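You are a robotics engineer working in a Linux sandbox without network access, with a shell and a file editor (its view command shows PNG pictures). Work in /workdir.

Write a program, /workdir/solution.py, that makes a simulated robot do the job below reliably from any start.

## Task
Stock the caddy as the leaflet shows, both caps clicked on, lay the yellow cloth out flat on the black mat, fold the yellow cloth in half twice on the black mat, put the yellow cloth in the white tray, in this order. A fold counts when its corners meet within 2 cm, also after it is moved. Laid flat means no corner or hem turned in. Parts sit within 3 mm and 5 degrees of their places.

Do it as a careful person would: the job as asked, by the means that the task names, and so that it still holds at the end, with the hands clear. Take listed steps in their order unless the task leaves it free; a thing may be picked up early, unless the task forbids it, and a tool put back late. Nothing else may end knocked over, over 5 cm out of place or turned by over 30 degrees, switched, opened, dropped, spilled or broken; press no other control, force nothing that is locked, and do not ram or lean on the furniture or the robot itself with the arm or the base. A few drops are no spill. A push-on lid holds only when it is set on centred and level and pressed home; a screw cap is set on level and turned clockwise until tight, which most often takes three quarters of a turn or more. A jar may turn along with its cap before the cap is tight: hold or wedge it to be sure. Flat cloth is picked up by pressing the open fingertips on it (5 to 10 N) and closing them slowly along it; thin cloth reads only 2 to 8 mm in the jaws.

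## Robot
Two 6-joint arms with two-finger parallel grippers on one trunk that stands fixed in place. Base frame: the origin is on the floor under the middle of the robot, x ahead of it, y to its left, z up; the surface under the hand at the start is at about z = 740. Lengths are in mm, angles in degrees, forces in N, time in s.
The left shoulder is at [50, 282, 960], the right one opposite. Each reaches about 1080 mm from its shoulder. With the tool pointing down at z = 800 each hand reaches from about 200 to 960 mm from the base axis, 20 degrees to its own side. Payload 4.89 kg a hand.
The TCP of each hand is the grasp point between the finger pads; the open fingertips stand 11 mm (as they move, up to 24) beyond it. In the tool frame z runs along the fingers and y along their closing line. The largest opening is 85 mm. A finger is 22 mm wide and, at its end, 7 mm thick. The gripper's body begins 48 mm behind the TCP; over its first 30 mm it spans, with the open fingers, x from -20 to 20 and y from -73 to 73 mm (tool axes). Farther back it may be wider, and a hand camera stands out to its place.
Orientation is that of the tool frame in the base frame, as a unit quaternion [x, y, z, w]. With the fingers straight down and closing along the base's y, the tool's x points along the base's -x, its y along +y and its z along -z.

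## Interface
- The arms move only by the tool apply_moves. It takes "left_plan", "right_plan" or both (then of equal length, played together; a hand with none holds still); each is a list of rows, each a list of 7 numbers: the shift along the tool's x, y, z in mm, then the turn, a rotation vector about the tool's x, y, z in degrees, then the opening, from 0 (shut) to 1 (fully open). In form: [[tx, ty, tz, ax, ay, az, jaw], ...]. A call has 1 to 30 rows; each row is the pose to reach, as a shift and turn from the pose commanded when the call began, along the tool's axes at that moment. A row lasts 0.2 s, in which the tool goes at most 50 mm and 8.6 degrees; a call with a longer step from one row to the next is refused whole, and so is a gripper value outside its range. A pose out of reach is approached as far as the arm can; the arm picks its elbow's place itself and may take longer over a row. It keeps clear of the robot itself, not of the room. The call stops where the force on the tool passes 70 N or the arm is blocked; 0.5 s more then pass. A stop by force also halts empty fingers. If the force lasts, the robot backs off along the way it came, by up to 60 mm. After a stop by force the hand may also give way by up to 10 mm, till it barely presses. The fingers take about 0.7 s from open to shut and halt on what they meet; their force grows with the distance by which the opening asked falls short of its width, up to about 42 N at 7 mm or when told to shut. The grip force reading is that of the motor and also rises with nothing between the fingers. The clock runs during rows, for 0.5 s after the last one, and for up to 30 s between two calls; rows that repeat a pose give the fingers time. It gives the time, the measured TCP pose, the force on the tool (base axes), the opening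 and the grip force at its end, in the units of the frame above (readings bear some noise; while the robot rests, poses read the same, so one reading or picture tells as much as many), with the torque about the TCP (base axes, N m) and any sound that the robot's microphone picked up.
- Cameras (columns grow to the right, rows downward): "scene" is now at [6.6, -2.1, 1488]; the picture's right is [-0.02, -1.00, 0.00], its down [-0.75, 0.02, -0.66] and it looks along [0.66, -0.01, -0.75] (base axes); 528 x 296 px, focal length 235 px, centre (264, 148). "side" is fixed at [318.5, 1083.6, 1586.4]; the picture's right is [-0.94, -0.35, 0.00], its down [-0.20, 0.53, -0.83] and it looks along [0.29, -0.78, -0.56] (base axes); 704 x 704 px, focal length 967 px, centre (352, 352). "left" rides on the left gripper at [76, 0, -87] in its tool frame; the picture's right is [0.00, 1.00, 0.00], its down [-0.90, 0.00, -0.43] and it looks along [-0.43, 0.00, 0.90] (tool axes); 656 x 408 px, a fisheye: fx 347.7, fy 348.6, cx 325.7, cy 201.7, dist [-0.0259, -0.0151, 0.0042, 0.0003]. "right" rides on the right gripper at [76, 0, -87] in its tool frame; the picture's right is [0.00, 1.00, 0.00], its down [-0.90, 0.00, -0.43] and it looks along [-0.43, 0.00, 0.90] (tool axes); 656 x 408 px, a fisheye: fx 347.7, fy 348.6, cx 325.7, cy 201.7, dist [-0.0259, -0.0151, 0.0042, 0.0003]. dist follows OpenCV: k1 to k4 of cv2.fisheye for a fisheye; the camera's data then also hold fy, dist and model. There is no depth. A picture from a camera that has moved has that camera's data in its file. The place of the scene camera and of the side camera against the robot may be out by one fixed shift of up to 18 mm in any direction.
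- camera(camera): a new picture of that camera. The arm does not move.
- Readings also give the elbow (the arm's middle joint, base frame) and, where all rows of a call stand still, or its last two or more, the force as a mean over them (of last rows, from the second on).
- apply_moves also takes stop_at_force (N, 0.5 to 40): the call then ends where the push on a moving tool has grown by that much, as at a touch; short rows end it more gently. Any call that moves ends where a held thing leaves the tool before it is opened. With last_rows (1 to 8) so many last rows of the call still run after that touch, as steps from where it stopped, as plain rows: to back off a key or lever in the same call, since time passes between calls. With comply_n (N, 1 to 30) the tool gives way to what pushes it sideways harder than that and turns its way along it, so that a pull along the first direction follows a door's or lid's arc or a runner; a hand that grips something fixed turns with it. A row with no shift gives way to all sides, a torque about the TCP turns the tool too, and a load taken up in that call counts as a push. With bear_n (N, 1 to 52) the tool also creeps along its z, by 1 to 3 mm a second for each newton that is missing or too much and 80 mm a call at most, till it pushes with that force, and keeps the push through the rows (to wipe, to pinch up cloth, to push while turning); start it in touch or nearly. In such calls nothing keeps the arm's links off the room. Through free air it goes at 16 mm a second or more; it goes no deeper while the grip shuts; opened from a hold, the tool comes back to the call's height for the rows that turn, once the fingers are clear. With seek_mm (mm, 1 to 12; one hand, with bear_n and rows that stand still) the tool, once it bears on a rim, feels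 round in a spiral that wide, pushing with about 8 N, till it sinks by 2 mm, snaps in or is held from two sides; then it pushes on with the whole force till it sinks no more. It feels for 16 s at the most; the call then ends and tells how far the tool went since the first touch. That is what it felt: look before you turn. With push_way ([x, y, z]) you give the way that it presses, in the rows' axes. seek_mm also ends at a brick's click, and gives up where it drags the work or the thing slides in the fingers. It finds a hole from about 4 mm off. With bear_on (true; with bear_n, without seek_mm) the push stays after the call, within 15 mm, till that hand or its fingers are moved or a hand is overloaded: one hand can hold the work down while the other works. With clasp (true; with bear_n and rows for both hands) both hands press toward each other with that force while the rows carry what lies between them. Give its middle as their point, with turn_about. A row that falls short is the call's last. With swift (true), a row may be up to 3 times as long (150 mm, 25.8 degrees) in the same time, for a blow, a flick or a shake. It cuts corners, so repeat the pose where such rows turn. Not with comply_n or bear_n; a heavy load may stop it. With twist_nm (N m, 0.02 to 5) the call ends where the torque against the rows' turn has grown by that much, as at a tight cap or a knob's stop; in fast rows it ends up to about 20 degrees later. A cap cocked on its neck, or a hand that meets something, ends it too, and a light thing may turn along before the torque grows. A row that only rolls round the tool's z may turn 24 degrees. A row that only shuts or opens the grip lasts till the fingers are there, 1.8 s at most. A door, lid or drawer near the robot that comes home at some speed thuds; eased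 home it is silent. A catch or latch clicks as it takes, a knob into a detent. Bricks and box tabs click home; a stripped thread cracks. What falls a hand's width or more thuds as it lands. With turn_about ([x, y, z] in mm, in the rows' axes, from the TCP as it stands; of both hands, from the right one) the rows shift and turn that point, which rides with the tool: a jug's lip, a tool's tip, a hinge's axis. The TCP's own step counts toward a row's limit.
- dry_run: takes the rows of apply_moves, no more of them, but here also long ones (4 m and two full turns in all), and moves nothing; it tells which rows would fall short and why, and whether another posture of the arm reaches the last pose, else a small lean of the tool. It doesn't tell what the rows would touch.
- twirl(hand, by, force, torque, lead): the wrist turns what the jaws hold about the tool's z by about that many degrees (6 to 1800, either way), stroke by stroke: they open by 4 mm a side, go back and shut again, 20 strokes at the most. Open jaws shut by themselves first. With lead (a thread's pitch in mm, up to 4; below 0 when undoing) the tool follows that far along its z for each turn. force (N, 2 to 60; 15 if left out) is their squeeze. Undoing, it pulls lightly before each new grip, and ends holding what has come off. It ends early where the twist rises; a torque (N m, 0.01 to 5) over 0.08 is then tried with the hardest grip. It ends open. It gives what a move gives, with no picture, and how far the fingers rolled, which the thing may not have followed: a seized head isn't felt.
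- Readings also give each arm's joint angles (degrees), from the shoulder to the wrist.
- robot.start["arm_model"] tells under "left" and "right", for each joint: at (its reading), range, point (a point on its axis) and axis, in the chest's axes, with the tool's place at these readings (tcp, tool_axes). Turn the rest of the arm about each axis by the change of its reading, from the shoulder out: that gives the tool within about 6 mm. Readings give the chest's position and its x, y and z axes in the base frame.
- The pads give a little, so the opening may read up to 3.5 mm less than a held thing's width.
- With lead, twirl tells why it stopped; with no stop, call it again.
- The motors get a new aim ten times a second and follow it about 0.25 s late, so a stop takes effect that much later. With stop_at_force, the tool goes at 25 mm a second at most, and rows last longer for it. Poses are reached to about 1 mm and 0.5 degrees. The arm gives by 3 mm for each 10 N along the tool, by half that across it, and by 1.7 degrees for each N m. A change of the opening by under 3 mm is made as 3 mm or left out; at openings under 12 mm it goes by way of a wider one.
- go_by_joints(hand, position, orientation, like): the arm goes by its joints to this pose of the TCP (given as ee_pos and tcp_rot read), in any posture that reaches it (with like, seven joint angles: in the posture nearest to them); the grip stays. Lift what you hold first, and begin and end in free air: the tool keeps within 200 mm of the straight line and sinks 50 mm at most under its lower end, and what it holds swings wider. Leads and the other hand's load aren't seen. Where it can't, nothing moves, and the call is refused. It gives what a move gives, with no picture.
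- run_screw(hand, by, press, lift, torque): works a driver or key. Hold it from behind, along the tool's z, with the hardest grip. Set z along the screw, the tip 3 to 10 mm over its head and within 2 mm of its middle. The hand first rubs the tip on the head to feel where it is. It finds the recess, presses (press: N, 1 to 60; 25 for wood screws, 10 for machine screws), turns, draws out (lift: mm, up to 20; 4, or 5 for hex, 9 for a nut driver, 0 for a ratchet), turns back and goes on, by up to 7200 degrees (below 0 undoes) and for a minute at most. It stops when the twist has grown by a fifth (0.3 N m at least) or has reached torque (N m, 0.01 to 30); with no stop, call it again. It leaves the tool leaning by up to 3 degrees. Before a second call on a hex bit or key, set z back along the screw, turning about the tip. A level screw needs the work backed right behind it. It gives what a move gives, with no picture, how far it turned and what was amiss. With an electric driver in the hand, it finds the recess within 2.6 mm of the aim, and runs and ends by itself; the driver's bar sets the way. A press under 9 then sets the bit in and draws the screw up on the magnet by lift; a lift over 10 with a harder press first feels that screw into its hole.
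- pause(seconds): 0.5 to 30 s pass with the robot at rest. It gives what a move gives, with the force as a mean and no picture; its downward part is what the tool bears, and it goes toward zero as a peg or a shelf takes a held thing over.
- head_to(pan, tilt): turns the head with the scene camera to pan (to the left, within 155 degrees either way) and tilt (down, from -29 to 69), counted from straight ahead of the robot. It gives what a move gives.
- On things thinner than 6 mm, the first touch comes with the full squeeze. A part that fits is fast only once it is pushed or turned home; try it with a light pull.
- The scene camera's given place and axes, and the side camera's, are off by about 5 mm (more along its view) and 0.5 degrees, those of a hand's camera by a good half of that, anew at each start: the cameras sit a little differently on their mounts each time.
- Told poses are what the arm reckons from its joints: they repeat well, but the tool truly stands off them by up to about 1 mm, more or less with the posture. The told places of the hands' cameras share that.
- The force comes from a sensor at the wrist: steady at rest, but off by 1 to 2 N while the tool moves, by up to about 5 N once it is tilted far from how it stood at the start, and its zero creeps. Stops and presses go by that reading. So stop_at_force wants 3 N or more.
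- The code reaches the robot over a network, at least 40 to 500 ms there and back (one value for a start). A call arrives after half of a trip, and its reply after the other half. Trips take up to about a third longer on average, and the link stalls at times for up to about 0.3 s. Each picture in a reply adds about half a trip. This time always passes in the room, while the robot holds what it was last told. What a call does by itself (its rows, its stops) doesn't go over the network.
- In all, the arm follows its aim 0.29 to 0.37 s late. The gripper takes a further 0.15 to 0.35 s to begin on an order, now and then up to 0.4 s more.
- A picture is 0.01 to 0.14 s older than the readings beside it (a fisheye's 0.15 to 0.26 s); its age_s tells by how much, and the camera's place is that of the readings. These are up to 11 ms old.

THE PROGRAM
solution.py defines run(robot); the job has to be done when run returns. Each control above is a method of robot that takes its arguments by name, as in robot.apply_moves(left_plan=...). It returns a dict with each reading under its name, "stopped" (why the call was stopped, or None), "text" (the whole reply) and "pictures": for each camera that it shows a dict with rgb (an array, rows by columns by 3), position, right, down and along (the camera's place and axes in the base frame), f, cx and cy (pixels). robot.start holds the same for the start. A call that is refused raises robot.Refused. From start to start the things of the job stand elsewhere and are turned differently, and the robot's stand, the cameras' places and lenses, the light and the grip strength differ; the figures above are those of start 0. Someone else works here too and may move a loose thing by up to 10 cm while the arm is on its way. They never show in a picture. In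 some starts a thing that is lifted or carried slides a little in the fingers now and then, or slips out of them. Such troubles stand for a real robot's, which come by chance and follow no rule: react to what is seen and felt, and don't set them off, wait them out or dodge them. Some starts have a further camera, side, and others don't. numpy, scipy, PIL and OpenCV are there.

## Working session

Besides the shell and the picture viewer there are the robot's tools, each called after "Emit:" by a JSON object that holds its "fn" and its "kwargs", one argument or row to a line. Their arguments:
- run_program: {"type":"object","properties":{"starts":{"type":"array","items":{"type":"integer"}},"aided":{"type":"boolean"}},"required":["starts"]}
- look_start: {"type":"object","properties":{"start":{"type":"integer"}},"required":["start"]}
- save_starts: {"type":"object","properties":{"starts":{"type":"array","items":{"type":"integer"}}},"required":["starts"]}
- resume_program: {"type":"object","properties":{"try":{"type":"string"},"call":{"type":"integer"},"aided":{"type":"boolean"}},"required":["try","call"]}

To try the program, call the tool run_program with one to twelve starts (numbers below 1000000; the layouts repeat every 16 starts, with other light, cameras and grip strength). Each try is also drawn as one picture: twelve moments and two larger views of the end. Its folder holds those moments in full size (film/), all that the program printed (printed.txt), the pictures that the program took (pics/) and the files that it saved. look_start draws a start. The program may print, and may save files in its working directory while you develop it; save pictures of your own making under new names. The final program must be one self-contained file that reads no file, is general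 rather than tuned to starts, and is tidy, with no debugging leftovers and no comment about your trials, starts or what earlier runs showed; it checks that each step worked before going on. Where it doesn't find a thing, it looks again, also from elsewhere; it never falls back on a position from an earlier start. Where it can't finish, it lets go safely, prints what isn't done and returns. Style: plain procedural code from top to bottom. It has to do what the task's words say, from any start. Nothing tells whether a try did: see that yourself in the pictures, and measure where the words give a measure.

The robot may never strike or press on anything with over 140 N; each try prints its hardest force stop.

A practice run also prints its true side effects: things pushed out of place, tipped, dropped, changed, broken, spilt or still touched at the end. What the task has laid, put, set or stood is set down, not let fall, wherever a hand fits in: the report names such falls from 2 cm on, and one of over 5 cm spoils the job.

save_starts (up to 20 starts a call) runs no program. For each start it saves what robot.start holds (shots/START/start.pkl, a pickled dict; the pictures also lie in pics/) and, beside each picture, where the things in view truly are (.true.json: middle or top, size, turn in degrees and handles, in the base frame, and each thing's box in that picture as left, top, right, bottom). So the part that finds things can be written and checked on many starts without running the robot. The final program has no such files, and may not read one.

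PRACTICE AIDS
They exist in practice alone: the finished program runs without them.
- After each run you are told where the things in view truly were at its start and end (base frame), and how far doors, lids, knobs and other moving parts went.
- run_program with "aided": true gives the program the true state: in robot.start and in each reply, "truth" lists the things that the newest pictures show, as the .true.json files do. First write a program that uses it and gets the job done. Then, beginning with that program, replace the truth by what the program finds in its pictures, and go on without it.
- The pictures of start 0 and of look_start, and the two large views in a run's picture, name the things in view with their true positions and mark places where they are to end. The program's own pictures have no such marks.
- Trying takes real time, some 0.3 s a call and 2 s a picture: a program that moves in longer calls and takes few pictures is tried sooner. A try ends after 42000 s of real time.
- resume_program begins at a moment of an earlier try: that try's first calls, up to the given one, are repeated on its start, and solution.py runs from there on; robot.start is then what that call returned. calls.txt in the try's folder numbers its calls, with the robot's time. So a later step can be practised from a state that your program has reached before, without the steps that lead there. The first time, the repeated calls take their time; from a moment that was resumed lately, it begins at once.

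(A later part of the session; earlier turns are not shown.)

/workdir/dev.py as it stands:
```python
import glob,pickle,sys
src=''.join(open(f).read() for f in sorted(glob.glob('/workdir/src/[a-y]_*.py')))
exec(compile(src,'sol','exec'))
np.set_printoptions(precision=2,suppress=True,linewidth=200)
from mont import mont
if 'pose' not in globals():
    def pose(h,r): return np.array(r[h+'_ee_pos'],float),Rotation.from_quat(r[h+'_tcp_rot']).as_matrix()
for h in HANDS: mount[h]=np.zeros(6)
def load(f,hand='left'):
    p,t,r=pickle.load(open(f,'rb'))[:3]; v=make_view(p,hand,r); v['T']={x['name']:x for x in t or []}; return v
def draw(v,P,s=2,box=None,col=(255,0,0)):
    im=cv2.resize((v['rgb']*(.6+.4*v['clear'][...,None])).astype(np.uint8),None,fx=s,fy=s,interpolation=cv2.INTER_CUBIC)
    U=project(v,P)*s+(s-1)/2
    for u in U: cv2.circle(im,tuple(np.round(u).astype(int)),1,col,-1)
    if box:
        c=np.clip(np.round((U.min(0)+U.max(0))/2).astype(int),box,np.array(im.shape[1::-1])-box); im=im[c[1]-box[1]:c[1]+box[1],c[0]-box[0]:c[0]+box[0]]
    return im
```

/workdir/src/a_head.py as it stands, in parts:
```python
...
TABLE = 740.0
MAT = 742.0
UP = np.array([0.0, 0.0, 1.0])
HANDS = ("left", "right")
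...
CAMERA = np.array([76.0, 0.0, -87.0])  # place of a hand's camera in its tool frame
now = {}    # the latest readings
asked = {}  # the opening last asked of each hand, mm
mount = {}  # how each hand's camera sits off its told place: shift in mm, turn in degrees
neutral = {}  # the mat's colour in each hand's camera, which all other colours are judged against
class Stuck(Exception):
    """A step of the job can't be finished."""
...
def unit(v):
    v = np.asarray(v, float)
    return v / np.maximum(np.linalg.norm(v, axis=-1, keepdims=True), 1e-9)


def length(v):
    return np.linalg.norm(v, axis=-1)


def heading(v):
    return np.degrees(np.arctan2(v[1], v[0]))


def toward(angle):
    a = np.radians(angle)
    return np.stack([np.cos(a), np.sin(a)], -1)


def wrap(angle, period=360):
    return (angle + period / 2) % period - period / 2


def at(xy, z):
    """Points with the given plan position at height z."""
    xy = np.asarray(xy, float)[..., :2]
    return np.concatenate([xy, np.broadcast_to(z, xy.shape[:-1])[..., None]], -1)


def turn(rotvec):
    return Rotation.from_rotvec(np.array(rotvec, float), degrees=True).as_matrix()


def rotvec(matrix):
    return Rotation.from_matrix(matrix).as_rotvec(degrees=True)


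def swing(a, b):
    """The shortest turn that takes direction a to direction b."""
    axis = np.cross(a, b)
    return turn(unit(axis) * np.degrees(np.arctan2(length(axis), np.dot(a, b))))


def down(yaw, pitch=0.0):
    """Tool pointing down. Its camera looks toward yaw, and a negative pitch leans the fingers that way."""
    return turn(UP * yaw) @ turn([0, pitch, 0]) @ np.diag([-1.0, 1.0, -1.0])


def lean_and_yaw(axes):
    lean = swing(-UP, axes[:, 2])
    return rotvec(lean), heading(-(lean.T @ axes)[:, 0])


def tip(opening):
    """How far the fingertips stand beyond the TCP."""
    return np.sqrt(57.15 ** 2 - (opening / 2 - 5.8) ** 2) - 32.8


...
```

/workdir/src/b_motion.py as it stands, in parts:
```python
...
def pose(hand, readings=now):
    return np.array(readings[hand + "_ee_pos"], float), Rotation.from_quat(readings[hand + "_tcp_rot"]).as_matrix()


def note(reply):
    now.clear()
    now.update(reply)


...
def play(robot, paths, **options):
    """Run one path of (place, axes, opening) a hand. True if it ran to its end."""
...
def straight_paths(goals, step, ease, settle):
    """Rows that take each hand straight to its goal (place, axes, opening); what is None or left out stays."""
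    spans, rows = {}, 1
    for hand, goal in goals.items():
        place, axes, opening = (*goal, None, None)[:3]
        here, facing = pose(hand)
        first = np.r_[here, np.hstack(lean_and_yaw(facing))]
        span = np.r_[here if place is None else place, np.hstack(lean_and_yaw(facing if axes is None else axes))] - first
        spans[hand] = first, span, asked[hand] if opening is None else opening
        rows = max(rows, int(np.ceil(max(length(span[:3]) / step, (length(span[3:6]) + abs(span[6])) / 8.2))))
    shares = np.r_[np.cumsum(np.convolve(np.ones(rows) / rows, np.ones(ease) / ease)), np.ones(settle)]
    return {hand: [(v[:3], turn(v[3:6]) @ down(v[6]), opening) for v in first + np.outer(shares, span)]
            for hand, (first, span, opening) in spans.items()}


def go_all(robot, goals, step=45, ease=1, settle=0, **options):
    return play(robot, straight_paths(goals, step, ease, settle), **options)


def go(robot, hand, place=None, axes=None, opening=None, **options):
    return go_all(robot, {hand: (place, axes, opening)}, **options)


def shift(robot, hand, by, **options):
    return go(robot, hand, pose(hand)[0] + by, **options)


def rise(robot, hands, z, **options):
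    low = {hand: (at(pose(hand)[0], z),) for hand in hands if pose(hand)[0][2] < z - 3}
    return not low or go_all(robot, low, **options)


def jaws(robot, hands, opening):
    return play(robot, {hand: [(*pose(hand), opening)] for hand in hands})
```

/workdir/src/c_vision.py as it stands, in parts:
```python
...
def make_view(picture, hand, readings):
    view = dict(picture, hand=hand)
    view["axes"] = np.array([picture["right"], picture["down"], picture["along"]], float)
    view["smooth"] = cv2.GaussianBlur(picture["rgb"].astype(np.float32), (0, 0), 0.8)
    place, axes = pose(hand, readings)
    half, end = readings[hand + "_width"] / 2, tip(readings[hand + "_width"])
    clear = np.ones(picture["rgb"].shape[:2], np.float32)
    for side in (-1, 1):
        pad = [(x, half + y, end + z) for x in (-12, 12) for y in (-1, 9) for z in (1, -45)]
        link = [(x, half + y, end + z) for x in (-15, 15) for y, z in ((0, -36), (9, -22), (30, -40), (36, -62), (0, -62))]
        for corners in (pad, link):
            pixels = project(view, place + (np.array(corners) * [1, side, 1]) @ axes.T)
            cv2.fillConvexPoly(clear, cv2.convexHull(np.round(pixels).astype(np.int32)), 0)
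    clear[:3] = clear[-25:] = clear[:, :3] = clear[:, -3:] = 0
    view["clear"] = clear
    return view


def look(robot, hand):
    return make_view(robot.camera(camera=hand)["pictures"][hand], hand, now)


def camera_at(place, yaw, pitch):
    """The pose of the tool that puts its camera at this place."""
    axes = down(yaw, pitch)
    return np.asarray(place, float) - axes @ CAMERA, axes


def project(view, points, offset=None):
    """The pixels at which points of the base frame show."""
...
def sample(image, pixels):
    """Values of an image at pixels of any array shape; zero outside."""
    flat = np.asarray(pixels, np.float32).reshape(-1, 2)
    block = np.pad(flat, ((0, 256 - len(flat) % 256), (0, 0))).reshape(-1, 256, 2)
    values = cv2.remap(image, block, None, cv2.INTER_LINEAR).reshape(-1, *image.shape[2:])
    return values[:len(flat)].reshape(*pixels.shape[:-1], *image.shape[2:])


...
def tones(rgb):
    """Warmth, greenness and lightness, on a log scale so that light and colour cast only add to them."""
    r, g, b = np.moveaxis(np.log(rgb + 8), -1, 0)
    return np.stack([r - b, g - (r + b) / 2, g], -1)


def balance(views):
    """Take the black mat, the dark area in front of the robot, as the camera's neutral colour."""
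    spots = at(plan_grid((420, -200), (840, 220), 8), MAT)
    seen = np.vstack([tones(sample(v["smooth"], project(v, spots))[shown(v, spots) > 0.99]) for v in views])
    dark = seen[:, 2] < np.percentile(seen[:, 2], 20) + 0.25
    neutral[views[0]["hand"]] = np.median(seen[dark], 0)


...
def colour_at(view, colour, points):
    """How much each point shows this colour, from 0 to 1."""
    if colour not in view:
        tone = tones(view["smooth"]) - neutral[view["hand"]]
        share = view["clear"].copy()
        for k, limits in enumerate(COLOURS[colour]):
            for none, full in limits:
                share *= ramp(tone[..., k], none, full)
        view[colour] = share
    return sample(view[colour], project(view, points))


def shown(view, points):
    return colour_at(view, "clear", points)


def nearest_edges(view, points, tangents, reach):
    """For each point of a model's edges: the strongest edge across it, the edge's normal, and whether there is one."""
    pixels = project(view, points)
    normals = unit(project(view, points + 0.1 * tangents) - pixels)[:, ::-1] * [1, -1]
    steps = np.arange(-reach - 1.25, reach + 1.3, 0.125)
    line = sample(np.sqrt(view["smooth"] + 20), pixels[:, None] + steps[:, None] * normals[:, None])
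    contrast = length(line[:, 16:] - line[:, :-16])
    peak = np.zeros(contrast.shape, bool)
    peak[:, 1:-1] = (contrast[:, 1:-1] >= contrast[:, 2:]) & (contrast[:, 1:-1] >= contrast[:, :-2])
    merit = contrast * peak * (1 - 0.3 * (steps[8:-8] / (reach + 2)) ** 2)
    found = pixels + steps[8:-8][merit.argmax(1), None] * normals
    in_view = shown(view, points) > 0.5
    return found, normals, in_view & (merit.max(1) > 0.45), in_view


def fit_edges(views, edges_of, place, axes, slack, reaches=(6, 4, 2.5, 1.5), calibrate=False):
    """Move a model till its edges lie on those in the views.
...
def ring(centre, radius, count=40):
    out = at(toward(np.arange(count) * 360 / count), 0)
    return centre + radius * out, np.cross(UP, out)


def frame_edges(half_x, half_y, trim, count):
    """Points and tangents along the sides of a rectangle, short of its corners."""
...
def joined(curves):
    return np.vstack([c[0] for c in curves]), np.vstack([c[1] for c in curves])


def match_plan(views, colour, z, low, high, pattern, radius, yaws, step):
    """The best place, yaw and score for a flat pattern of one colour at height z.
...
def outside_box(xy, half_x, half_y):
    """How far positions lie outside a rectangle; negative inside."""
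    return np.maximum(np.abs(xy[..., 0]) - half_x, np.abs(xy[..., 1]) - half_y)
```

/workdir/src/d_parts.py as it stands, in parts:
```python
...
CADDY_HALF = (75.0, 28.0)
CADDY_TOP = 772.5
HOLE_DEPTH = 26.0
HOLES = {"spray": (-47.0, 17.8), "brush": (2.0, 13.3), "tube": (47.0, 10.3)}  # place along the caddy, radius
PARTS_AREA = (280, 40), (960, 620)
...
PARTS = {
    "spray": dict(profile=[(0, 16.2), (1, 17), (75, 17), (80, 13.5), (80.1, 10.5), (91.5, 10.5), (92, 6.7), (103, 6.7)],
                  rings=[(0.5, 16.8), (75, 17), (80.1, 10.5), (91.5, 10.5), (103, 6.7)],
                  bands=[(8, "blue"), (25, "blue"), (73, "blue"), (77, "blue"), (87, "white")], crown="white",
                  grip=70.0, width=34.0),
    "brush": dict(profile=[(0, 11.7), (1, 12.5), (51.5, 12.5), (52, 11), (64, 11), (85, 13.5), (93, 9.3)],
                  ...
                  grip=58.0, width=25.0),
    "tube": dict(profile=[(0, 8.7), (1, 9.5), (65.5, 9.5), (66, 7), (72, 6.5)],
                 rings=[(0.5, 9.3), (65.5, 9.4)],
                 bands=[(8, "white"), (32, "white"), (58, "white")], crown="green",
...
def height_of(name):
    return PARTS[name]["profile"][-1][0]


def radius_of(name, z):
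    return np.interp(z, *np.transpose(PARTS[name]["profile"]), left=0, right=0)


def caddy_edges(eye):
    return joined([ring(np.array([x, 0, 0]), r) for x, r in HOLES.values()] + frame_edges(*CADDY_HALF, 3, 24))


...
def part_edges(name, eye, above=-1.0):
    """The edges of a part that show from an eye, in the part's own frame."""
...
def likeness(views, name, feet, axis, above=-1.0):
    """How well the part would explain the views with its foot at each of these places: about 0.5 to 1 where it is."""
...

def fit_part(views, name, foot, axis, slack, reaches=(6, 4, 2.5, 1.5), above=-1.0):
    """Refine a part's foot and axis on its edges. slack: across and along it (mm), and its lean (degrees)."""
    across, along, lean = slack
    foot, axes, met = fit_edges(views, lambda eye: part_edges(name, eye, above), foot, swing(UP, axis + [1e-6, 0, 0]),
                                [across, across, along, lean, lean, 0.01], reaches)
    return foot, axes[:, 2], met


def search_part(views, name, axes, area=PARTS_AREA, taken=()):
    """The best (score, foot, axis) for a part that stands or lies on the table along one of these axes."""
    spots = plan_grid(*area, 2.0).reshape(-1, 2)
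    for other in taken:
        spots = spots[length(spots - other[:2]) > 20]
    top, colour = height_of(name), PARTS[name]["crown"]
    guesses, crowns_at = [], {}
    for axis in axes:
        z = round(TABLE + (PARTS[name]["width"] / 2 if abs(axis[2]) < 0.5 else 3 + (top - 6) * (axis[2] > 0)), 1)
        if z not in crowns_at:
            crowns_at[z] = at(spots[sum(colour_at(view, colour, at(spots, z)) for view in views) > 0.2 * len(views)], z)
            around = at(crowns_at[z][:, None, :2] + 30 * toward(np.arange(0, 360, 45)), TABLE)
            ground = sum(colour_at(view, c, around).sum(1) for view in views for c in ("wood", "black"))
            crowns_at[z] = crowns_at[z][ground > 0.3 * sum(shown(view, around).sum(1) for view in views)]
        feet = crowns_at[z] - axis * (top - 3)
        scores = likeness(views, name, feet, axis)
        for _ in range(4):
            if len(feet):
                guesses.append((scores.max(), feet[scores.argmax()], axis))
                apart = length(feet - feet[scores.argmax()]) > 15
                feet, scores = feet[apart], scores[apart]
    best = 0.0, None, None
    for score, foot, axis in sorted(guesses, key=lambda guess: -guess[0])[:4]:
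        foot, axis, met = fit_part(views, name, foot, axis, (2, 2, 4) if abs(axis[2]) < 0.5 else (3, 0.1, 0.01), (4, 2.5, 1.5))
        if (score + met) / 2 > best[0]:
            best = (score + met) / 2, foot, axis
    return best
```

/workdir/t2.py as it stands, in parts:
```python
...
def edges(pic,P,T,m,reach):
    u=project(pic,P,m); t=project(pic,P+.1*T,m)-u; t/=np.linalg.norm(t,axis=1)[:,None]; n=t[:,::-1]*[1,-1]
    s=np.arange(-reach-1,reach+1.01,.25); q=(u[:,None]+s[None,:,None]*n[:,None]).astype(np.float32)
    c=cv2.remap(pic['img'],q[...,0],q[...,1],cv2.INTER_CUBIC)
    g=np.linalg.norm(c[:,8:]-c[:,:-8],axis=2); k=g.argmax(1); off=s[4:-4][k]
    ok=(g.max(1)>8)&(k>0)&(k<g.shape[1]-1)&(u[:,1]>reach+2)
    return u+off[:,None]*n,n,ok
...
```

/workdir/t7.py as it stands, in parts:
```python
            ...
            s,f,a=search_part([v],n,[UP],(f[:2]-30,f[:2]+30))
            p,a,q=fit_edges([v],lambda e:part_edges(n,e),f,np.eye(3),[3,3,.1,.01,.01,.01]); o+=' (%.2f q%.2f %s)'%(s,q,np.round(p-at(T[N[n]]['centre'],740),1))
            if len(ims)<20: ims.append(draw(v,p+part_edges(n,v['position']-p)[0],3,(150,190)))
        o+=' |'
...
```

```bash
cd /workdir && python3 - <<'E'
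s=open('src/c_vision.py').read()
s=s.replace('''    view["smooth"] = cv2.GaussianBlur(picture["rgb"].astype(np.float32), (0, 0), 0.8)
''','''    view["smooth"] = cv2.GaussianBlur(picture["rgb"].astype(np.float32), (0, 0), 0.8)
    view["tones"] = tones(view["smooth"])
    view["relief"] = tones(view["smooth"] + 20) * np.float32([1.6, 2.0, 1.0])
''')
s=s.replace('tones(view["smooth"]) - neutral','view["tones"] - neutral').replace('''tones(sample(v["smooth"], project(v, spots))[shown(v, spots) > 0.99])''','''sample(v["tones"], project(v, spots))[shown(v, spots) > 0.99]''')
s=s.replace('''def nearest_edges(view, points, tangents, reach):''','''def edge_pixels(view, points, tangents):
    pixels = project(view, points)
    return pixels, unit(project(view, points + 0.1 * tangents) - pixels)[..., ::-1] * [1, -1]


def edge_support(view, points, tangents):
    """How clearly the picture has edges along these points, summed over their last axis."""
    pixels, normals = edge_pixels(view, points, tangents)
    across, along = (length(sample(view["relief"], pixels + 1.3 * d) - sample(view["relief"], pixels - 1.3 * d))
                     for d in (normals, normals[..., ::-1] * [1, -1]))
    return (np.tanh(np.maximum(across - 1.5 * along, 0) / 0.2) * shown(view, points)).sum(-1)


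def nearest_edges(view, points, tangents, reach):''')
s=s.replace('''    pixels = project(view, points)
    normals = unit(project(view, points + 0.1 * tangents) - pixels)[:, ::-1] * [1, -1]
''','''    pixels, normals = edge_pixels(view, points, tangents)
''').replace('np.sqrt(view["smooth"] + 20)','view["relief"]').replace('merit.max(1) > 0.45','merit.max(1) > 0.06')
open('src/c_vision.py','w').write(s)
s=open('src/d_parts.py').read()
i=s.index('def fit_part'); j=s.index('def search_part')
s=s[:i]+'''def fit_part(views, name, foot, axis, slack, above=-1.0):
    """Refine a part's foot and axis on its edges. slack: across and along it (mm), and its lean (degrees)."""
    across, along, lean = slack
    axes = swing(UP, axis + [1e-6, 0, 0])
    steps = [np.arange(-int(2 * s), int(2 * s) + 1) for s in (across, across, along)]
    feet = foot + np.stack(np.meshgrid(*steps), -1).reshape(-1, 3) @ axes.T
    support = 0.0
    for view in views:
        points, tangents = part_edges(name, (view["position"] - foot) @ axes, above)
        support += edge_support(view, feet[:, None] + points @ axes.T, tangents @ axes.T)
    foot, axes, met = fit_edges(views, lambda eye: part_edges(name, eye, above), feet[np.argmax(support)], axes,
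                                [across, across, along, lean, lean, 0.01], (3, 2, 1.5))
    return foot, axes[:, 2], met


'''+s[j:]
s=s.replace(", (4, 2.5, 1.5))",")")
open('src/d_parts.py','w').write(s)
s=open('t7.py').read()
s=s.replace("fit_edges([v],lambda e:part_edges(n,e),f,np.eye(3),[3,3,.1,.01,.01,.01])","fit_part([v],n,f,UP,(1,.1,.01))").replace("len(ims)<20","len(ims)<15")
open('t7.py','w').write(s)
E
python3 t7.py | cut -c28-330
```

```text
5 | 0.78/0.30 1 (0.77 q0.69 [-0.7 -0.9  0.3]) | 0.70/0.26 1 (0.80 q0.80 [-0.8 -0.8 -0.3]) | 0.88/0.31 0 (0.86 q0.76 [-0.7 -0.2  0.1]) | 0.91/0.52 1 (0.93 q0.90 [-0.5 -0.5  0.1]) | 0.84/0.04 1 (0.83 q0.74 [ 0.  -1.3 -0.1]) | 6.2s
3 | 0.80/0.24 1 (0.79 q0.74 [-0.4  1.5  0.1]) | 0.69/0.20 0 (0.75 q0.66 [ 0.2 -0.1 -0.2]) | 0.83/0.26 1 (0.76 q0.72 [-0.9  0.3 -0. ]) | 0.38/0.42 99 (0.74 q0.46 [128.6 -29.2  -0. ]) | 0.84/0.10 2 (0.81 q0.68 [-0.   0.3 -0.1]) | 5.7s
5 | 0.82/0.28 0 | 0.82/0.29 1 | 0.87/0.33 1 | 0.88/0.49 0 | 0.88/0.14 0 | 5.3s
8 | 0.77/0.26 1 (0.87 q0.83 [-0.8  0.3  0.1]) | 0.77/0.23 1 (0.81 q0.71 [-0.6  0.5 -0.3]) | 0.86/0.29 0 (0.90 q0.81 [-0.7 -0.2 -0. ]) | 0.86/0.67 0 (0.96 q0.93 [-0.2 -0.7  0.1]) | 0.89/0.33 0 (0.91 q0.82 [-0.3 -0.4 -0.1]) | 5.8s
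 | 0.74/0.27 0 | 0.65/0.32 1 | 0.80/0.34 1 | 0.82/0.61 1 | 0.77/0.19 0 | 5.3s
6 | 0.73/0.29 0 | 0.60/0.20 0 | 0.76/0.29 1 | 0.89/0.43 1 | 0.79/0.10 0 | 5.5s
 | 0.83/0.23 0 | 0.80/0.22 1 | 0.82/0.33 1 | 0.91/0.47 0 | 0.87/0.43 0 | 5.3s
 0.79/0.29 1 | 0.76/0.23 1 | 0.74/0.29 1 | 0.75/0.47 2 | 0.84/0.14 1 | 5.0s
1 | 0.85/0.33 0 (0.70 q0.57 [ 0.2 -0.8  0.4]) | 0.85/0.32 1 (0.85 q0.82 [ 0.6 -0.4 -0.1]) | 0.81/0.33 2 (0.83 q0.73 [-0.6 -0.4  0.1]) | 0.84/0.48 1 (0.93 q0.89 [-0.3  0.6  0.1]) | 0.74/0.03 1 (0.89 q0.82 [-0.4  0.5 -0. ]) | 5.5s
 | 0.73/0.29 0 (0.77 q0.68 [0.1 1.4 0.1]) | 0.68/0.33 0 (0.70 q0.64 [-0.2 -0.3 -0.2]) | 0.80/0.29 1 (0.84 q0.68 [-0.8  0.   0. ]) | 0.89/0.43 1 (0.93 q0.90 [-0.6 -0.3  0.1]) | 0.81/0.33 0 (0.84 q0.71 [ 0.5 -0.4 -0.1]) | 6.1s
 0.73/0.31 1 (0.79 q0.72 [ 1.4  1.8 -0.2]) | 0.75/0.30 1 (0.74 q0.57 [ 0.3  0.4 -0.2]) | 0.80/0.29 1 (0.79 q0.71 [0.2 0.6 0. ]) | 0.79/0.49 1 (0.97 q0.96 [ 0.1 -0.7  0. ]) | 0.80/0.08 1 (0.79 q0.59 [ 0.8 -1.  -0.1]) | 6.1s
 | 0.69/0.31 1 (0.80 q0.62 [ 0.1 -0.1  0.3]) | 0.72/0.23 1 (0.86 q0.76 [ 0.7  0.3 -0.2]) | 0.82/0.30 0 (0.85 q0.71 [-0.7  0.4  0. ]) | 0.83/0.48 1 (0.89 q0.79 [-0.   0.6  0.1]) | 0.78/0.29 1 (0.85 q0.70 [-0.4  0.2 -0.1]) | 6.0s
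```

View /workdir/v/m.png

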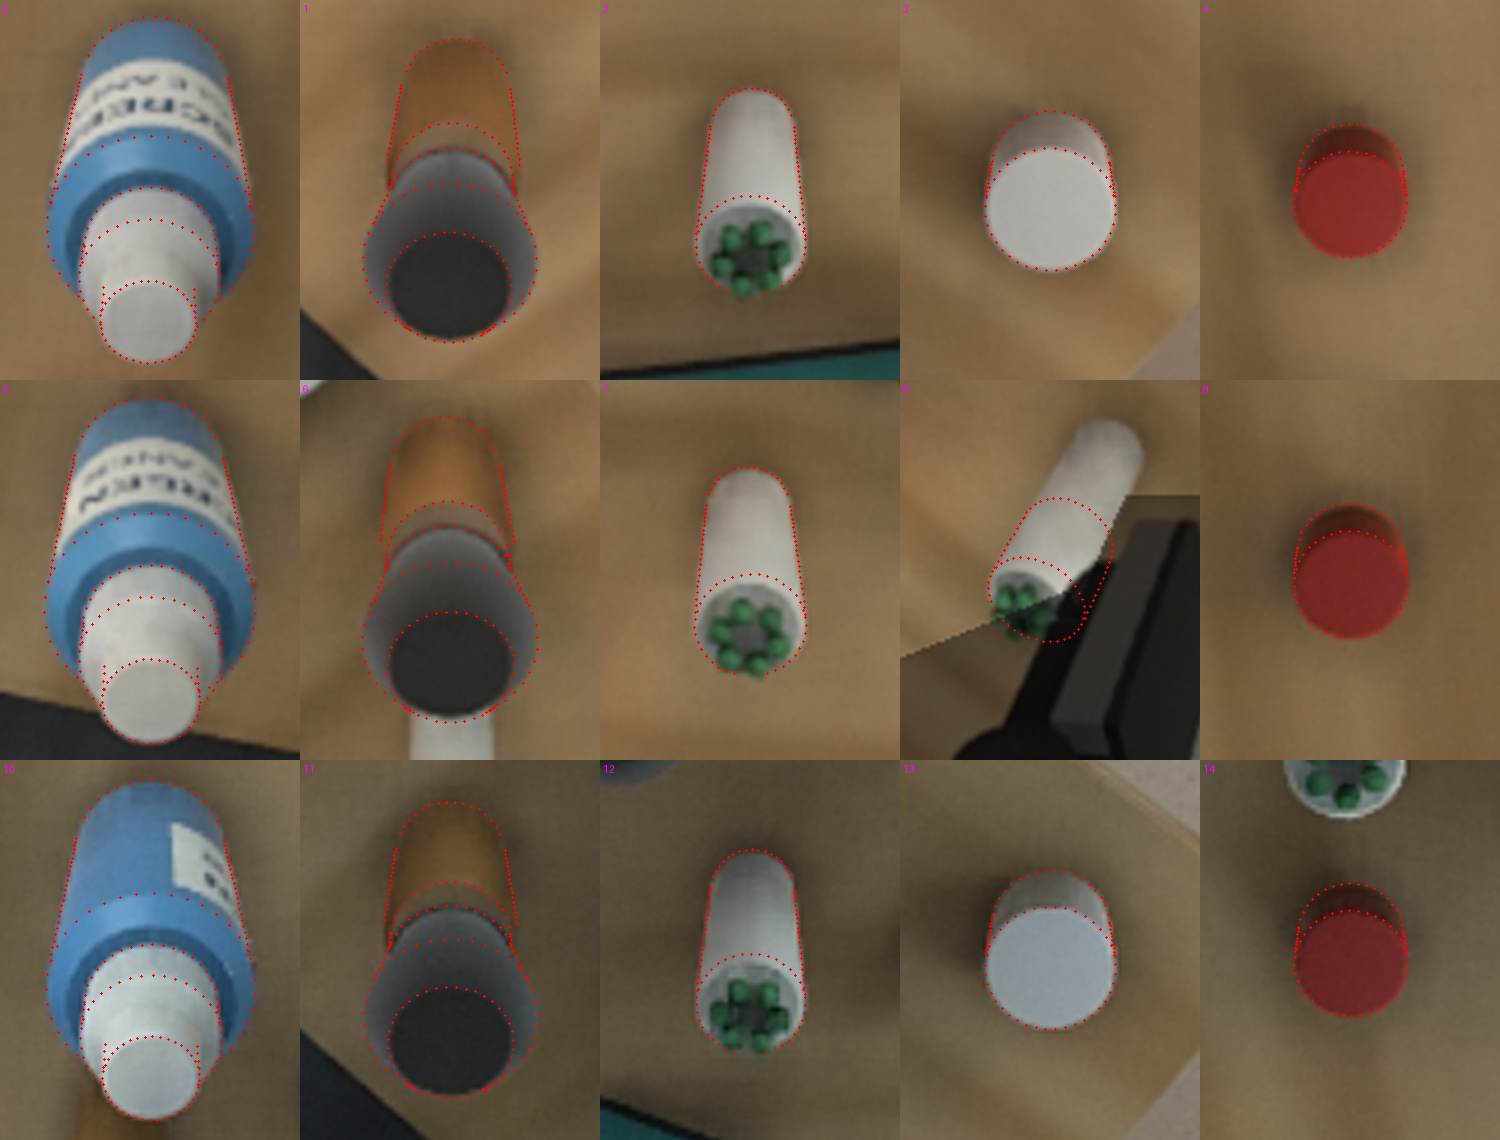

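```bash
cd /workdir && python3 - <<'E'
s=open('src/a_head.py').read()
i=s.index('def lean_and_yaw'); j=s.index('def tip')
s=s[:i]+'''def middle_yaw(hand, place):
    """The yaw at which the wrist is in the middle of its range when the tool points down at this place."""
    out = np.asarray(place)[:2] - ARM_BASE[hand]
    return heading(out) + SIDE[hand] * np.degrees(np.arcsin(min(1, WRIST_OFFSET / length(out))))


def lean_and_yaw(hand, place, axes):
    lean = swing(-UP, axes[:, 2])
    middle = middle_yaw(hand, place)
    return np.r_[rotvec(lean), middle + wrap(heading(-(lean.T @ axes)[:, 0]) - middle)]


'''+s[j:]
s=s.replace('''FULL = ''','''SIDE = {"left": 1, "right": -1}
ARM_BASE = {hand: np.array([60.0, 420.0 * side]) for hand, side in SIDE.items()}
WRIST_OFFSET = 133.0
FULL = ''')
open('src/a_head.py','w').write(s)
s=open('src/b_motion.py').read()
s=s.replace('''        first = np.r_[here, np.hstack(lean_and_yaw(facing))]
        span = np.r_[here if place is None else place, np.hstack(lean_and_yaw(facing if axes is None else axes))] - first
''','''        place = here if place is None else np.asarray(place, float)
        first = np.r_[here, lean_and_yaw(hand, here, facing)]
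        span = np.r_[place, lean_and_yaw(hand, place, facing if axes is None else axes)] - first
''')
s+='''
def park(robot, hands):
    rise(robot, hands, 900)
    go_all(robot, {hand: ([430, 440 * SIDE[hand], 1000], down(0), FULL) for hand in hands})

'''
open('src/b_motion.py','w').write(s)
s=open('src/c_vision.py').read()
s=s.replace('''def camera_at(place, yaw, pitch):
    """The pose of the tool that puts its camera at this place."""
    axes = down(yaw, pitch)
    return np.asarray(place, float) - axes @ CAMERA, axes
''','''def look_from(robot, hand, place, yaw, pitch=0.0):
    """Put the hand's camera at this place and take a picture."""
    axes = down(yaw, pitch)
    go(robot, hand, place - axes @ CAMERA, axes, settle=2)
    return look(robot, hand)


def look_both_ways(robot, hand, spot, z):
    """Two opposite views of one spot, which between them show how the camera sits on the hand."""
    yaws = middle_yaw(hand, spot) + np.array([-85, 85])
    if lean_and_yaw(hand, *pose(hand))[3] > yaws.mean():
        yaws = yaws[::-1]
    return [look_from(robot, hand, at(spot[:2] - CAMERA[0] * toward(yaw), z), yaw) for yaw in yaws]
''')
s+='''
# ---------------------------------------------------------------- the mat

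MAT_HALF = (225.0, 245.0)


def mat_edges(eye):
    return joined(frame_edges(*MAT_HALF, 20, 60))


def mat_pattern(xy):
    out = outside_box(xy, *MAT_HALF)
    return np.where((out > -40) & (out < 15), -np.sign(out), 0)


def find_mat(robot, hand):
    """Find the mat with this hand's camera and calibrate that on it. Gives its middle and axes."""
    side, views = SIDE[hand], []
    for place, yaw, pitch in (((610, 130 * side, 1150), -90 * side, 12), ((520, 0, 1150), 0, 5),
                              ((680, 0, 1150), 0, 15), ((560, -80 * side, 1150), -90 * side, 12)):
        views.append(look_from(robot, hand, place, yaw, pitch))
        if len(views) == 2:
            balance(views)
        if len(views) >= 2:
            middle, yaw, score = match_plan(views, "black", MAT, (200, -500), (1100, 500), mat_pattern, 360, range(-30, 31, 2), 5)
            if score > 0.3:
                break
    else:
        raise Stuck("the black mat was not found")
    slack = [10, 10, 0.05, 0.05, 0.05, 3]
    *mat, met = fit_edges(views, mat_edges, at(middle, MAT), turn(UP * yaw), slack, (9, 6, 4, 2.5, 1.5), True)
    views += look_both_ways(robot, hand, on_mat(mat, -185, 205 * side), 980)
    *mat, met = fit_edges(views, mat_edges, *mat, slack, (6, 4, 2.5, 1.5), True)
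    trace("mat", hand, score, mat[0], heading(mat[1][:, 0]), met, mount[hand], neutral[hand])
    return mat


def on_mat(mat, x, y):
    return (mat[0] + mat[1] @ [x, y, 0])[:2]

'''
open('src/c_vision.py','w').write(s)
s=open('src/d_parts.py').read()
s=s.replace("rings=[(0.5, 9.3), (65.5, 9.4)]","rings=[(0.5, 9.3), (66, 8.3)]").replace("(65.5, 9.5), (66, 7)","(64.8, 9.5), (66, 8.3), (66.1, 7)").replace("(75, 17), (80.1, 10.5), (91.5","(75, 17), (80, 13.5), (80.1, 10.5), (91.5")
s=s.replace('''def caddy_edges(eye):
    return joined([ring(np.array([x, 0, 0]), r) for x, r in HOLES.values()] + frame_edges(*CADDY_HALF, 3, 24))
''','''def fit_caddy(views, caddy, stocked, slack, **options):
    rims = [ring(np.array([x, 0, 0]), r) for name, (x, r) in HOLES.items() if name not in stocked]
    *caddy, met = fit_edges(views, lambda eye: joined(rims + frame_edges(*CADDY_HALF, 3, 24)), *caddy, slack, **options)
    return caddy, met
''')
open('src/d_parts.py','w').write(s)
E
cat > src/e_caddy.py <<'E'

# ---------------------------------------------------------------- stocking the caddy

CARRY = 866.0  # the height at which a carried part's foot, or a fingertip, clears all the others
HOSTS = {"white cap": ("spray", 80.0, 103.0), "red top": ("tube", 54.0, 72.0)}  # what it goes on, its seat and top
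FLAT_SLACK = [5, 5, 0.01, 0.01, 0.01, 3]


def seat_of(caddy, name):
    """Where the foot of a part belongs."""
    place, axes = caddy
    host, z, _ = HOSTS.get(name, (name, 0, 0))
    return place + axes @ [HOLES[host][0], 0, z - HOLE_DEPTH]


def survey(robot, mat, again=False):
    """Views of the table left of the mat; again takes them from other places."""
    spots = [(-40, 330, 90, 20), (90, 230, 0, 22), (-170, 250, 20, 22)] if again else [(-130, 410, 90, 25), (10, 230, 90, 6), (140, 410, 90, 25)]
    rise(robot, ["left"], 900)
    return [look_from(robot, "left", at(on_mat(mat, x, y), 1110), yaw, pitch) for x, y, yaw, pitch in spots]


def work_yaw(caddy):
    """The yaw for work at the caddy: the fingers across it and the camera at its emptier end."""
    middle = middle_yaw("left", caddy[0])
    return middle + np.clip(wrap(heading(-caddy[1][:, 0]) - middle), -165, 165)


def find_caddy(robot, mat, views, stocked, before=None):
    """The caddy's top middle and axes. If the views don't show it, more are taken and added to them."""
    yaws = np.arange(0, 360, 5) if before is None else heading(before[1][:, 0]) + np.arange(-85, 90, 5)
    for again in (False, True, None):
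        if views:
            middle, yaw, score = match_plan(views, "teal", CADDY_TOP, *PARTS_AREA, caddy_pattern, 90, yaws, 2.5)
            if score > 0.25:
                caddy, met = fit_caddy(views, (at(middle, CADDY_TOP), turn(UP * yaw)), stocked, [5, 5, 0.02, 0.5, 0.3, 3])
                trace("caddy", score, caddy[0], heading(caddy[1][:, 0]), met)
                if met > 0.35:
                    return before if before and length(caddy[0] - before[0]) < 3 else caddy
        if again is not None:
            views += survey(robot, mat, again or len(views) > 1)
    raise Stuck("the caddy was not found")


def calibrate_on_caddy(robot, caddy, views):
    views = look_both_ways(robot, "left", caddy[0], 965) + views[-1:]
    exact, met = fit_caddy(views, caddy, [], [5, 5, 0.02, 1, 0.6, 3], calibrate=True)
    trace("calibrated", exact[0], heading(exact[1][:, 0]), rotvec(swing(UP, exact[1][:, 2])), met, mount["left"])
    return exact


def obstacles(mat, caddy, stocked, loose):
    """What the hand has to keep off, as upright cylinders (x, y, radius, top)."""
    place, axes = caddy
    things = [(*(place + axes @ [x, y, 0])[:2], 12, CADDY_TOP + 3) for x in range(-65, 66, 13) for y in (-18, 18)]
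    things += [(*on_mat(mat, MAT_HALF[0] + 50 + 0.5 * z, y), 10, TABLE + z + 20) for y in range(0, 320, 20) for z in (0, 50, 100, 200)]
    for name, (foot, axis) in {**loose, **{name: (seat_of(caddy, name), UP) for name in stocked}}.items():
        for z in np.linspace(0, height_of(name), 9):
            x, y, level = foot + axis * z
            things.append((x, y, radius_of(name, z), level + 12 * (z < height_of(name) or axis[2] < 0.5)))
    return np.array(things)


def clearance(place, axes, opening, things):
    """The least room beside the hand as it comes down to this pose."""
    half, end = opening / 2, tip(opening)
    boxes = [(0, 11, half + 8, end), (0, 14, half + 17, end - 22), (0, 18, half + 32, end - 40), (0, 21, 70, -48),
             (0, 50, 70, -78), (76, 32, 35, -62)]  # middle and half size in x, half size in y, lowest z
    room = 40.0
    for middle, half_x, half_y, z in boxes:
        corner = place + axes @ [middle, 0, z]
        near = things[things[:, 3] > corner[2] - abs(axes[2, 0]) * half_x - 4]
        local = np.abs((near[:, :2] - corner[:2]) @ unit(axes[:2, :2].T).T)
        room = np.min(length(np.maximum(local - [half_x, half_y], 0)) - near[:, 2], initial=room)
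    return room


def grasp_yaw(place, opening, things, liked):
    yaws = middle_yaw("left", place) + np.arange(-160, 161, 5)
    middle = middle_yaw("left", place)
    liked = middle + wrap(liked - middle)
    return max(yaws, key=lambda yaw: min(clearance(place, down(yaw), opening, things), 20) - abs(yaw - liked) / 60)


def come_down(robot, place, free_to):
    """Go down to a place, feeling for anything in the way below the height free_to. True if it got there."""
    here = pose("left")[0]
    if here[2] > free_to + 10:
        go(robot, "left", place + (here - place) * max(free_to - place[2], 0) / (here[2] - place[2]))
    return go(robot, "left", place, step=5, settle=1, stop_at_force=4)


def pick_part(robot, name, foot, things, liked_yaw):
    """Take a standing part. Gives its foot and axis in the tool's frame, or None with the hand empty and raised."""
    part = PARTS[name]
    opening = part["width"] + 18
    axes = down(grasp_yaw(foot + UP * part["grip"], opening, things, liked_yaw))
    go(robot, "left", at(foot, CARRY + 20), axes, opening, settle=1)
    score, foot, _ = search_part([look(robot, "left")], name, [UP], (foot[:2] - 12, foot[:2] + 12))
    trace("hover", name, score, foot, foot is not None and clearance(foot + UP * part["grip"], axes, opening, things))
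    if score > 0.5:
        go(robot, "left", at(foot, CARRY + 20), axes)
        if come_down(robot, foot + UP * part["grip"], CARRY):
            view = look(robot, "left")
            there = likeness([view], name, foot[None], UP)[0]
            foot, _, met = fit_part([view], name, foot, UP, (1, 0.4, 0.3))
            trace("between", name, there, foot, met, pose("left")[0])
            if there > 0.3 and met > 0.3:
                if length((foot - pose("left")[0])[:2]) > 0.8:
                    go(robot, "left", at(foot, pose("left")[0][2]))
                jaws(robot, ["left"], 0)
                place, axes = pose("left")
                if holds(name) and rise(robot, ["left"], CARRY + part["grip"], ease=2) and holds(name):
                    return (foot - place) @ axes * [1, 0, 1], UP @ axes
    let_go(robot, name)
    return None


def holds(name):
    return abs(now["left_width"] - PARTS[name]["width"]) < 4 and asked["left"] == 0


def let_go(robot, name):
    if asked["left"] == 0:
        jaws(robot, ["left"], PARTS[name]["width"] + 16)
    place, axes = pose("left")
    go(robot, "left", place - axes[:, 2] * max(CARRY + 24 - place[2], 0), step=25)


def find_held(view, name, held):
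    """Where the part sits in the fingers now: its foot and axis in the tool's frame."""
    place, axes = pose("left")
    foot, axis, met = fit_part([view], name, place + axes @ held[0], axes @ held[1], (0.6, 0.6, 1.0))
    trace("held", name, (foot - place) @ axes, axis @ axes, met)
    return (foot - place) @ axes, axis @ axes


def pose_for(held, foot, axis, yaw):
    """The pose of the tool that brings a held part's foot to a place and its axis into a direction."""
    axes = swing(down(yaw) @ held[1], axis) @ down(yaw)
    return foot - axes @ held[0], axes


def sight_seat(view, caddy, stocked, name):
    """The caddy and the part's seat as this close view shows them, or None if the caddy isn't there."""
    caddy, met = fit_caddy([view], caddy, stocked, FLAT_SLACK, reaches=(4, 2.5, 1.5))
    seat = seat_of(caddy, name)
    trace("sight caddy", name, seat, met)
    if name in HOSTS:
        host, z, _ = HOSTS[name]
        foot, axis, met = fit_part([view], host, seat_of(caddy, host), caddy[1][:, 2], (1, 0.1, 0.1), HOLE_DEPTH + 1)
        seat = foot + axis * z
        trace("sight host", name, seat, met)
    return (caddy, seat) if met > 0.3 else None


def gap_to(seat, axis, held):
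    place, axes = pose("left")
    return (place + axes @ held[0] - seat) @ axis


def press_cap(robot, seat, axis, held):
    """Push a cap that has been set on till it clicks."""
    for _ in range(2):
        feel = {"seek_mm": 3} if gap_to(seat, axis, held) > 7 else {}
        play(robot, {"left": [(*pose("left"), 0)] * 12}, bear_n=48, **feel)
        trace("pressed", gap_to(seat, axis, held), now.get("heard"))
        if clicked():
            return True
    return False


def clicked():
    return any(sound in str(now.get("heard", "")) for sound in ("snap", "click"))


def put_in(robot, mat, caddy, stocked, name, held):
    """Bring the held part to its seat and push it home. Gives the caddy and whether the part is in."""
    mouth = HOSTS[name][2] - HOSTS[name][1] if name in HOSTS else HOLE_DEPTH
    nudges = [(0, 0), (0, 0), (0.9, 0), (-0.9, 0), (0, 0.9), (0, -0.9), (1.8, 0), (-1.8, 0)]
    seat, near = seat_of(caddy, name), False
    for _ in range(14):
        axis, yaw = caddy[1][:, 2], work_yaw(caddy)
        if near:
            go(robot, "left", *pose_for(held, seat + axis * (mouth + 5), axis, yaw), step=20, settle=2)
        else:
            go(robot, "left", *pose_for(held, seat + axis * (CARRY - seat[2]), axis, yaw), ease=2, settle=2)
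        if not holds(name) or not nudges:
            break
        view = look(robot, "left")
        held = find_held(view, name, held)
        sighted = sight_seat(view, caddy, stocked, name)
        if not sighted:
            rise(robot, ["left"], CARRY + held[0][2])
            caddy = find_caddy(robot, mat, [], stocked, caddy)
            seat, near = seat_of(caddy, name), False
            continue
        caddy, seat = sighted
        if not near:
            near = True
            continue
        aim = seat + pose("left")[1] @ [*nudges.pop(0), 0]
        go(robot, "left", *pose_for(held, aim + axis * (mouth + 3), axis, yaw), settle=1)
        place, axes = pose_for(held, aim, axis, yaw)
        depths = np.r_[mouth + np.arange(2, -3, -1.2), np.arange(mouth - 5, -4, -2.0)]
        trace("aim error", pose("left")[0] + pose("left")[1] @ held[0] - aim - axis * (mouth + 3))
        play(robot, {"left": [(place + axis * d, axes, 0) for d in depths]}, stop_at_force=7)
        gap = gap_to(seat, axis, held)
        trace("set", name, gap, now.get("heard"))
        if name in HOSTS:
            if clicked() or (gap < mouth - 4 and press_cap(robot, seat, axis, held)):
                return caddy, True
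        elif gap < mouth - 3:
            if gap > 2:
                play(robot, {"left": [(*pose("left"), 0)] * 12}, bear_n=20)
            if gap_to(seat, axis, held) < 3:
                return caddy, True
        shift(robot, "left", axis * max(mouth + 5 - gap_to(seat, axis, held), 0), step=10)
    return caddy, False


def stock_caddy(robot, mat):
    stocked, caddy = [], None
    for _ in range(14):
        if len(stocked) == len(PARTS):
            return caddy
        name = next(name for name in PARTS if name not in stocked)
        views = survey(robot, mat)
        first = caddy is None
        caddy = find_caddy(robot, mat, views, stocked, caddy)
        if first:
            caddy = calibrate_on_caddy(robot, caddy, views)
        loose = {}
        for other in PARTS:
            if other not in stocked:
                taken = [seat_of(caddy, host) for host in HOLES] + [foot for foot, _ in loose.values()]
                score, foot, axis = search_part(views, other, [UP], taken=taken)
                trace("part", other, score, foot)
                if score > 0.5:
                    loose[other] = foot, axis
        if name not in loose:
            raise Stuck("the %s was not found" % name)
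        foot, axis = loose.pop(name)
        held = pick_part(robot, name, foot, obstacles(mat, caddy, stocked, loose), work_yaw(caddy))
        if held:
            caddy, seated = put_in(robot, mat, caddy, stocked, name, held)
            if not seated and holds(name):
                raise Stuck("the %s would not go in" % name)
            let_go(robot, name)
            if seated:
                stocked.append(name)
    raise Stuck("the caddy is not stocked")

E
cat > src/x_main.py <<'E'

def run(robot):
    note(robot.start)
    for hand in HANDS:
        asked[hand], mount[hand] = FULL, np.zeros(6)
    try:
        park(robot, ["right"])
        mat = find_mat(robot, "left")
        caddy = stock_caddy(robot, mat)
        look_both_ways(robot, "left", caddy[0], 980)
        print("stocked")
    except Stuck as trouble:
        print("Not done:", trouble)
E
cat > src/z_debug.py <<'E'


import pickle as _pk, time as _time, sys as _sys
np.set_printoptions(precision=2, suppress=True, linewidth=220)
_log = []
_n = [0]
def _w(*a):
    with open('log.txt', 'a') as f: f.write(' '.join('%.2f' % x if isinstance(x, (float, np.floating)) else str(x).replace('\n', '') for x in a) + '\n')
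def trace(*a): _w('  #', *a)
def keep(name, obj): _pk.dump(obj, open(name + '.pkl', 'wb'))
class _Spy:
    def __init__(self, robot): self.r = robot; self.start = robot.start; self.Refused = robot.Refused; self.T = {}
    def __getattr__(self, name):
        f = getattr(self.r, name)
        def call(**k):
            t0 = _time.time(); r = f(**k); _n[0] += 1
            fr = _sys._getframe(1); names = []
            while fr and fr.f_code.co_name != 'run': names.append(fr.f_code.co_name); fr = fr.f_back
            who = '/'.join([n for n in names if n not in ('play', 'go_all', 'go', 'look', 'look_from')][:2][::-1])
            if name == 'camera':
                p = r['pictures'][k['camera']]
                _pk.dump((dict(p, rgb=None), r.get('truth'), {a: b for a, b in now.items() if a not in ('pictures', 'arm_model')}, dict(mount), dict(neutral)), open('%03d_%s.pkl' % (_n[0], k['camera']), 'wb'))
                new = []
                for t in r.get('truth') or []:
                    if t['name'] == 'yellow cloth': v = (np.array(t['own_corners']).astype(int).tolist(), t['lies_open'], t['top_z'])
                    elif 'tilt' in t: v = ([int(x) for x in t['centre']], t['tilt'])
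                    else: continue
                    if self.T.get(t['name']) != v: new.append((t['name'], *v))
                    self.T[t['name']] = v
                _w(_n[0], 'CAM', k['camera'], who, *new)
            elif name != 'dry_run':
                hs = [h for h in HANDS if h + '_plan' in k] or HANDS
                _w(_n[0], who, len(k.get(hs[0] + '_plan', [])), 't%.0f' % r['time_s'], '%.0fs' % (_time.time() - t0),
                   *['%s %s F%s w%s g%.0f' % (h[0], r[h + '_ee_pos'], [round(x) for x in r[h + '_force']], r[h + '_width'], r[h + '_finger_force']) for h in hs],
                   (r['stopped'] or '')[11:75], r.get('heard', ''), *[a[:40] for a in r if 'approached' in a or 'meet' in a])
            return r
        return call
_run = run
def run(robot):
    t0 = _time.time()
    _run(_Spy(robot))
    _w('real time', _time.time() - t0)
E
cat > build.py <<'E'
import glob,sys,re
final='final' in sys.argv
fs=sorted(glob.glob('src/[a-x]_*.py'))
s=''.join(open(f).read() for f in fs)
for a in sys.argv[1:]:
    if a.endswith('.py'): s+='\n\n'+open(a).read()
if final: s=''.join(l for l in s.splitlines(True) if not re.match(r'\s*(trace|keep)\(',l))
else: s+=open('src/z_debug.py').read()
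compile(s,'s','exec'); open('solution.py','w').write(s); print(len(s.splitlines()),'lines')
E
cat >> dev.py <<'E'
def trace(*a): print(*a)
def keep(*a): pass
def view(d,n):
    f=glob.glob('/workdir/runs/%s/%03d_*.pkl'%(d,n))[0]; hand=f[:-4].split('_')[-1]
    p,t,r,m,ne=pickle.load(open(f,'rb')); mount.update(m); neutral.update(ne); note(r)
    p['rgb']=cv2.imread('/workdir/runs/%s/pics/%03d_%s.png'%(d,n,hand))[...,::-1].copy()
    v=make_view(p,hand,r); v['T']={x['name']:x for x in t or []}; return v
E
sed -i 's/\[a-y\]_/[a-x]_/' dev.py; python3 build.py
```

```text
875 lines
```

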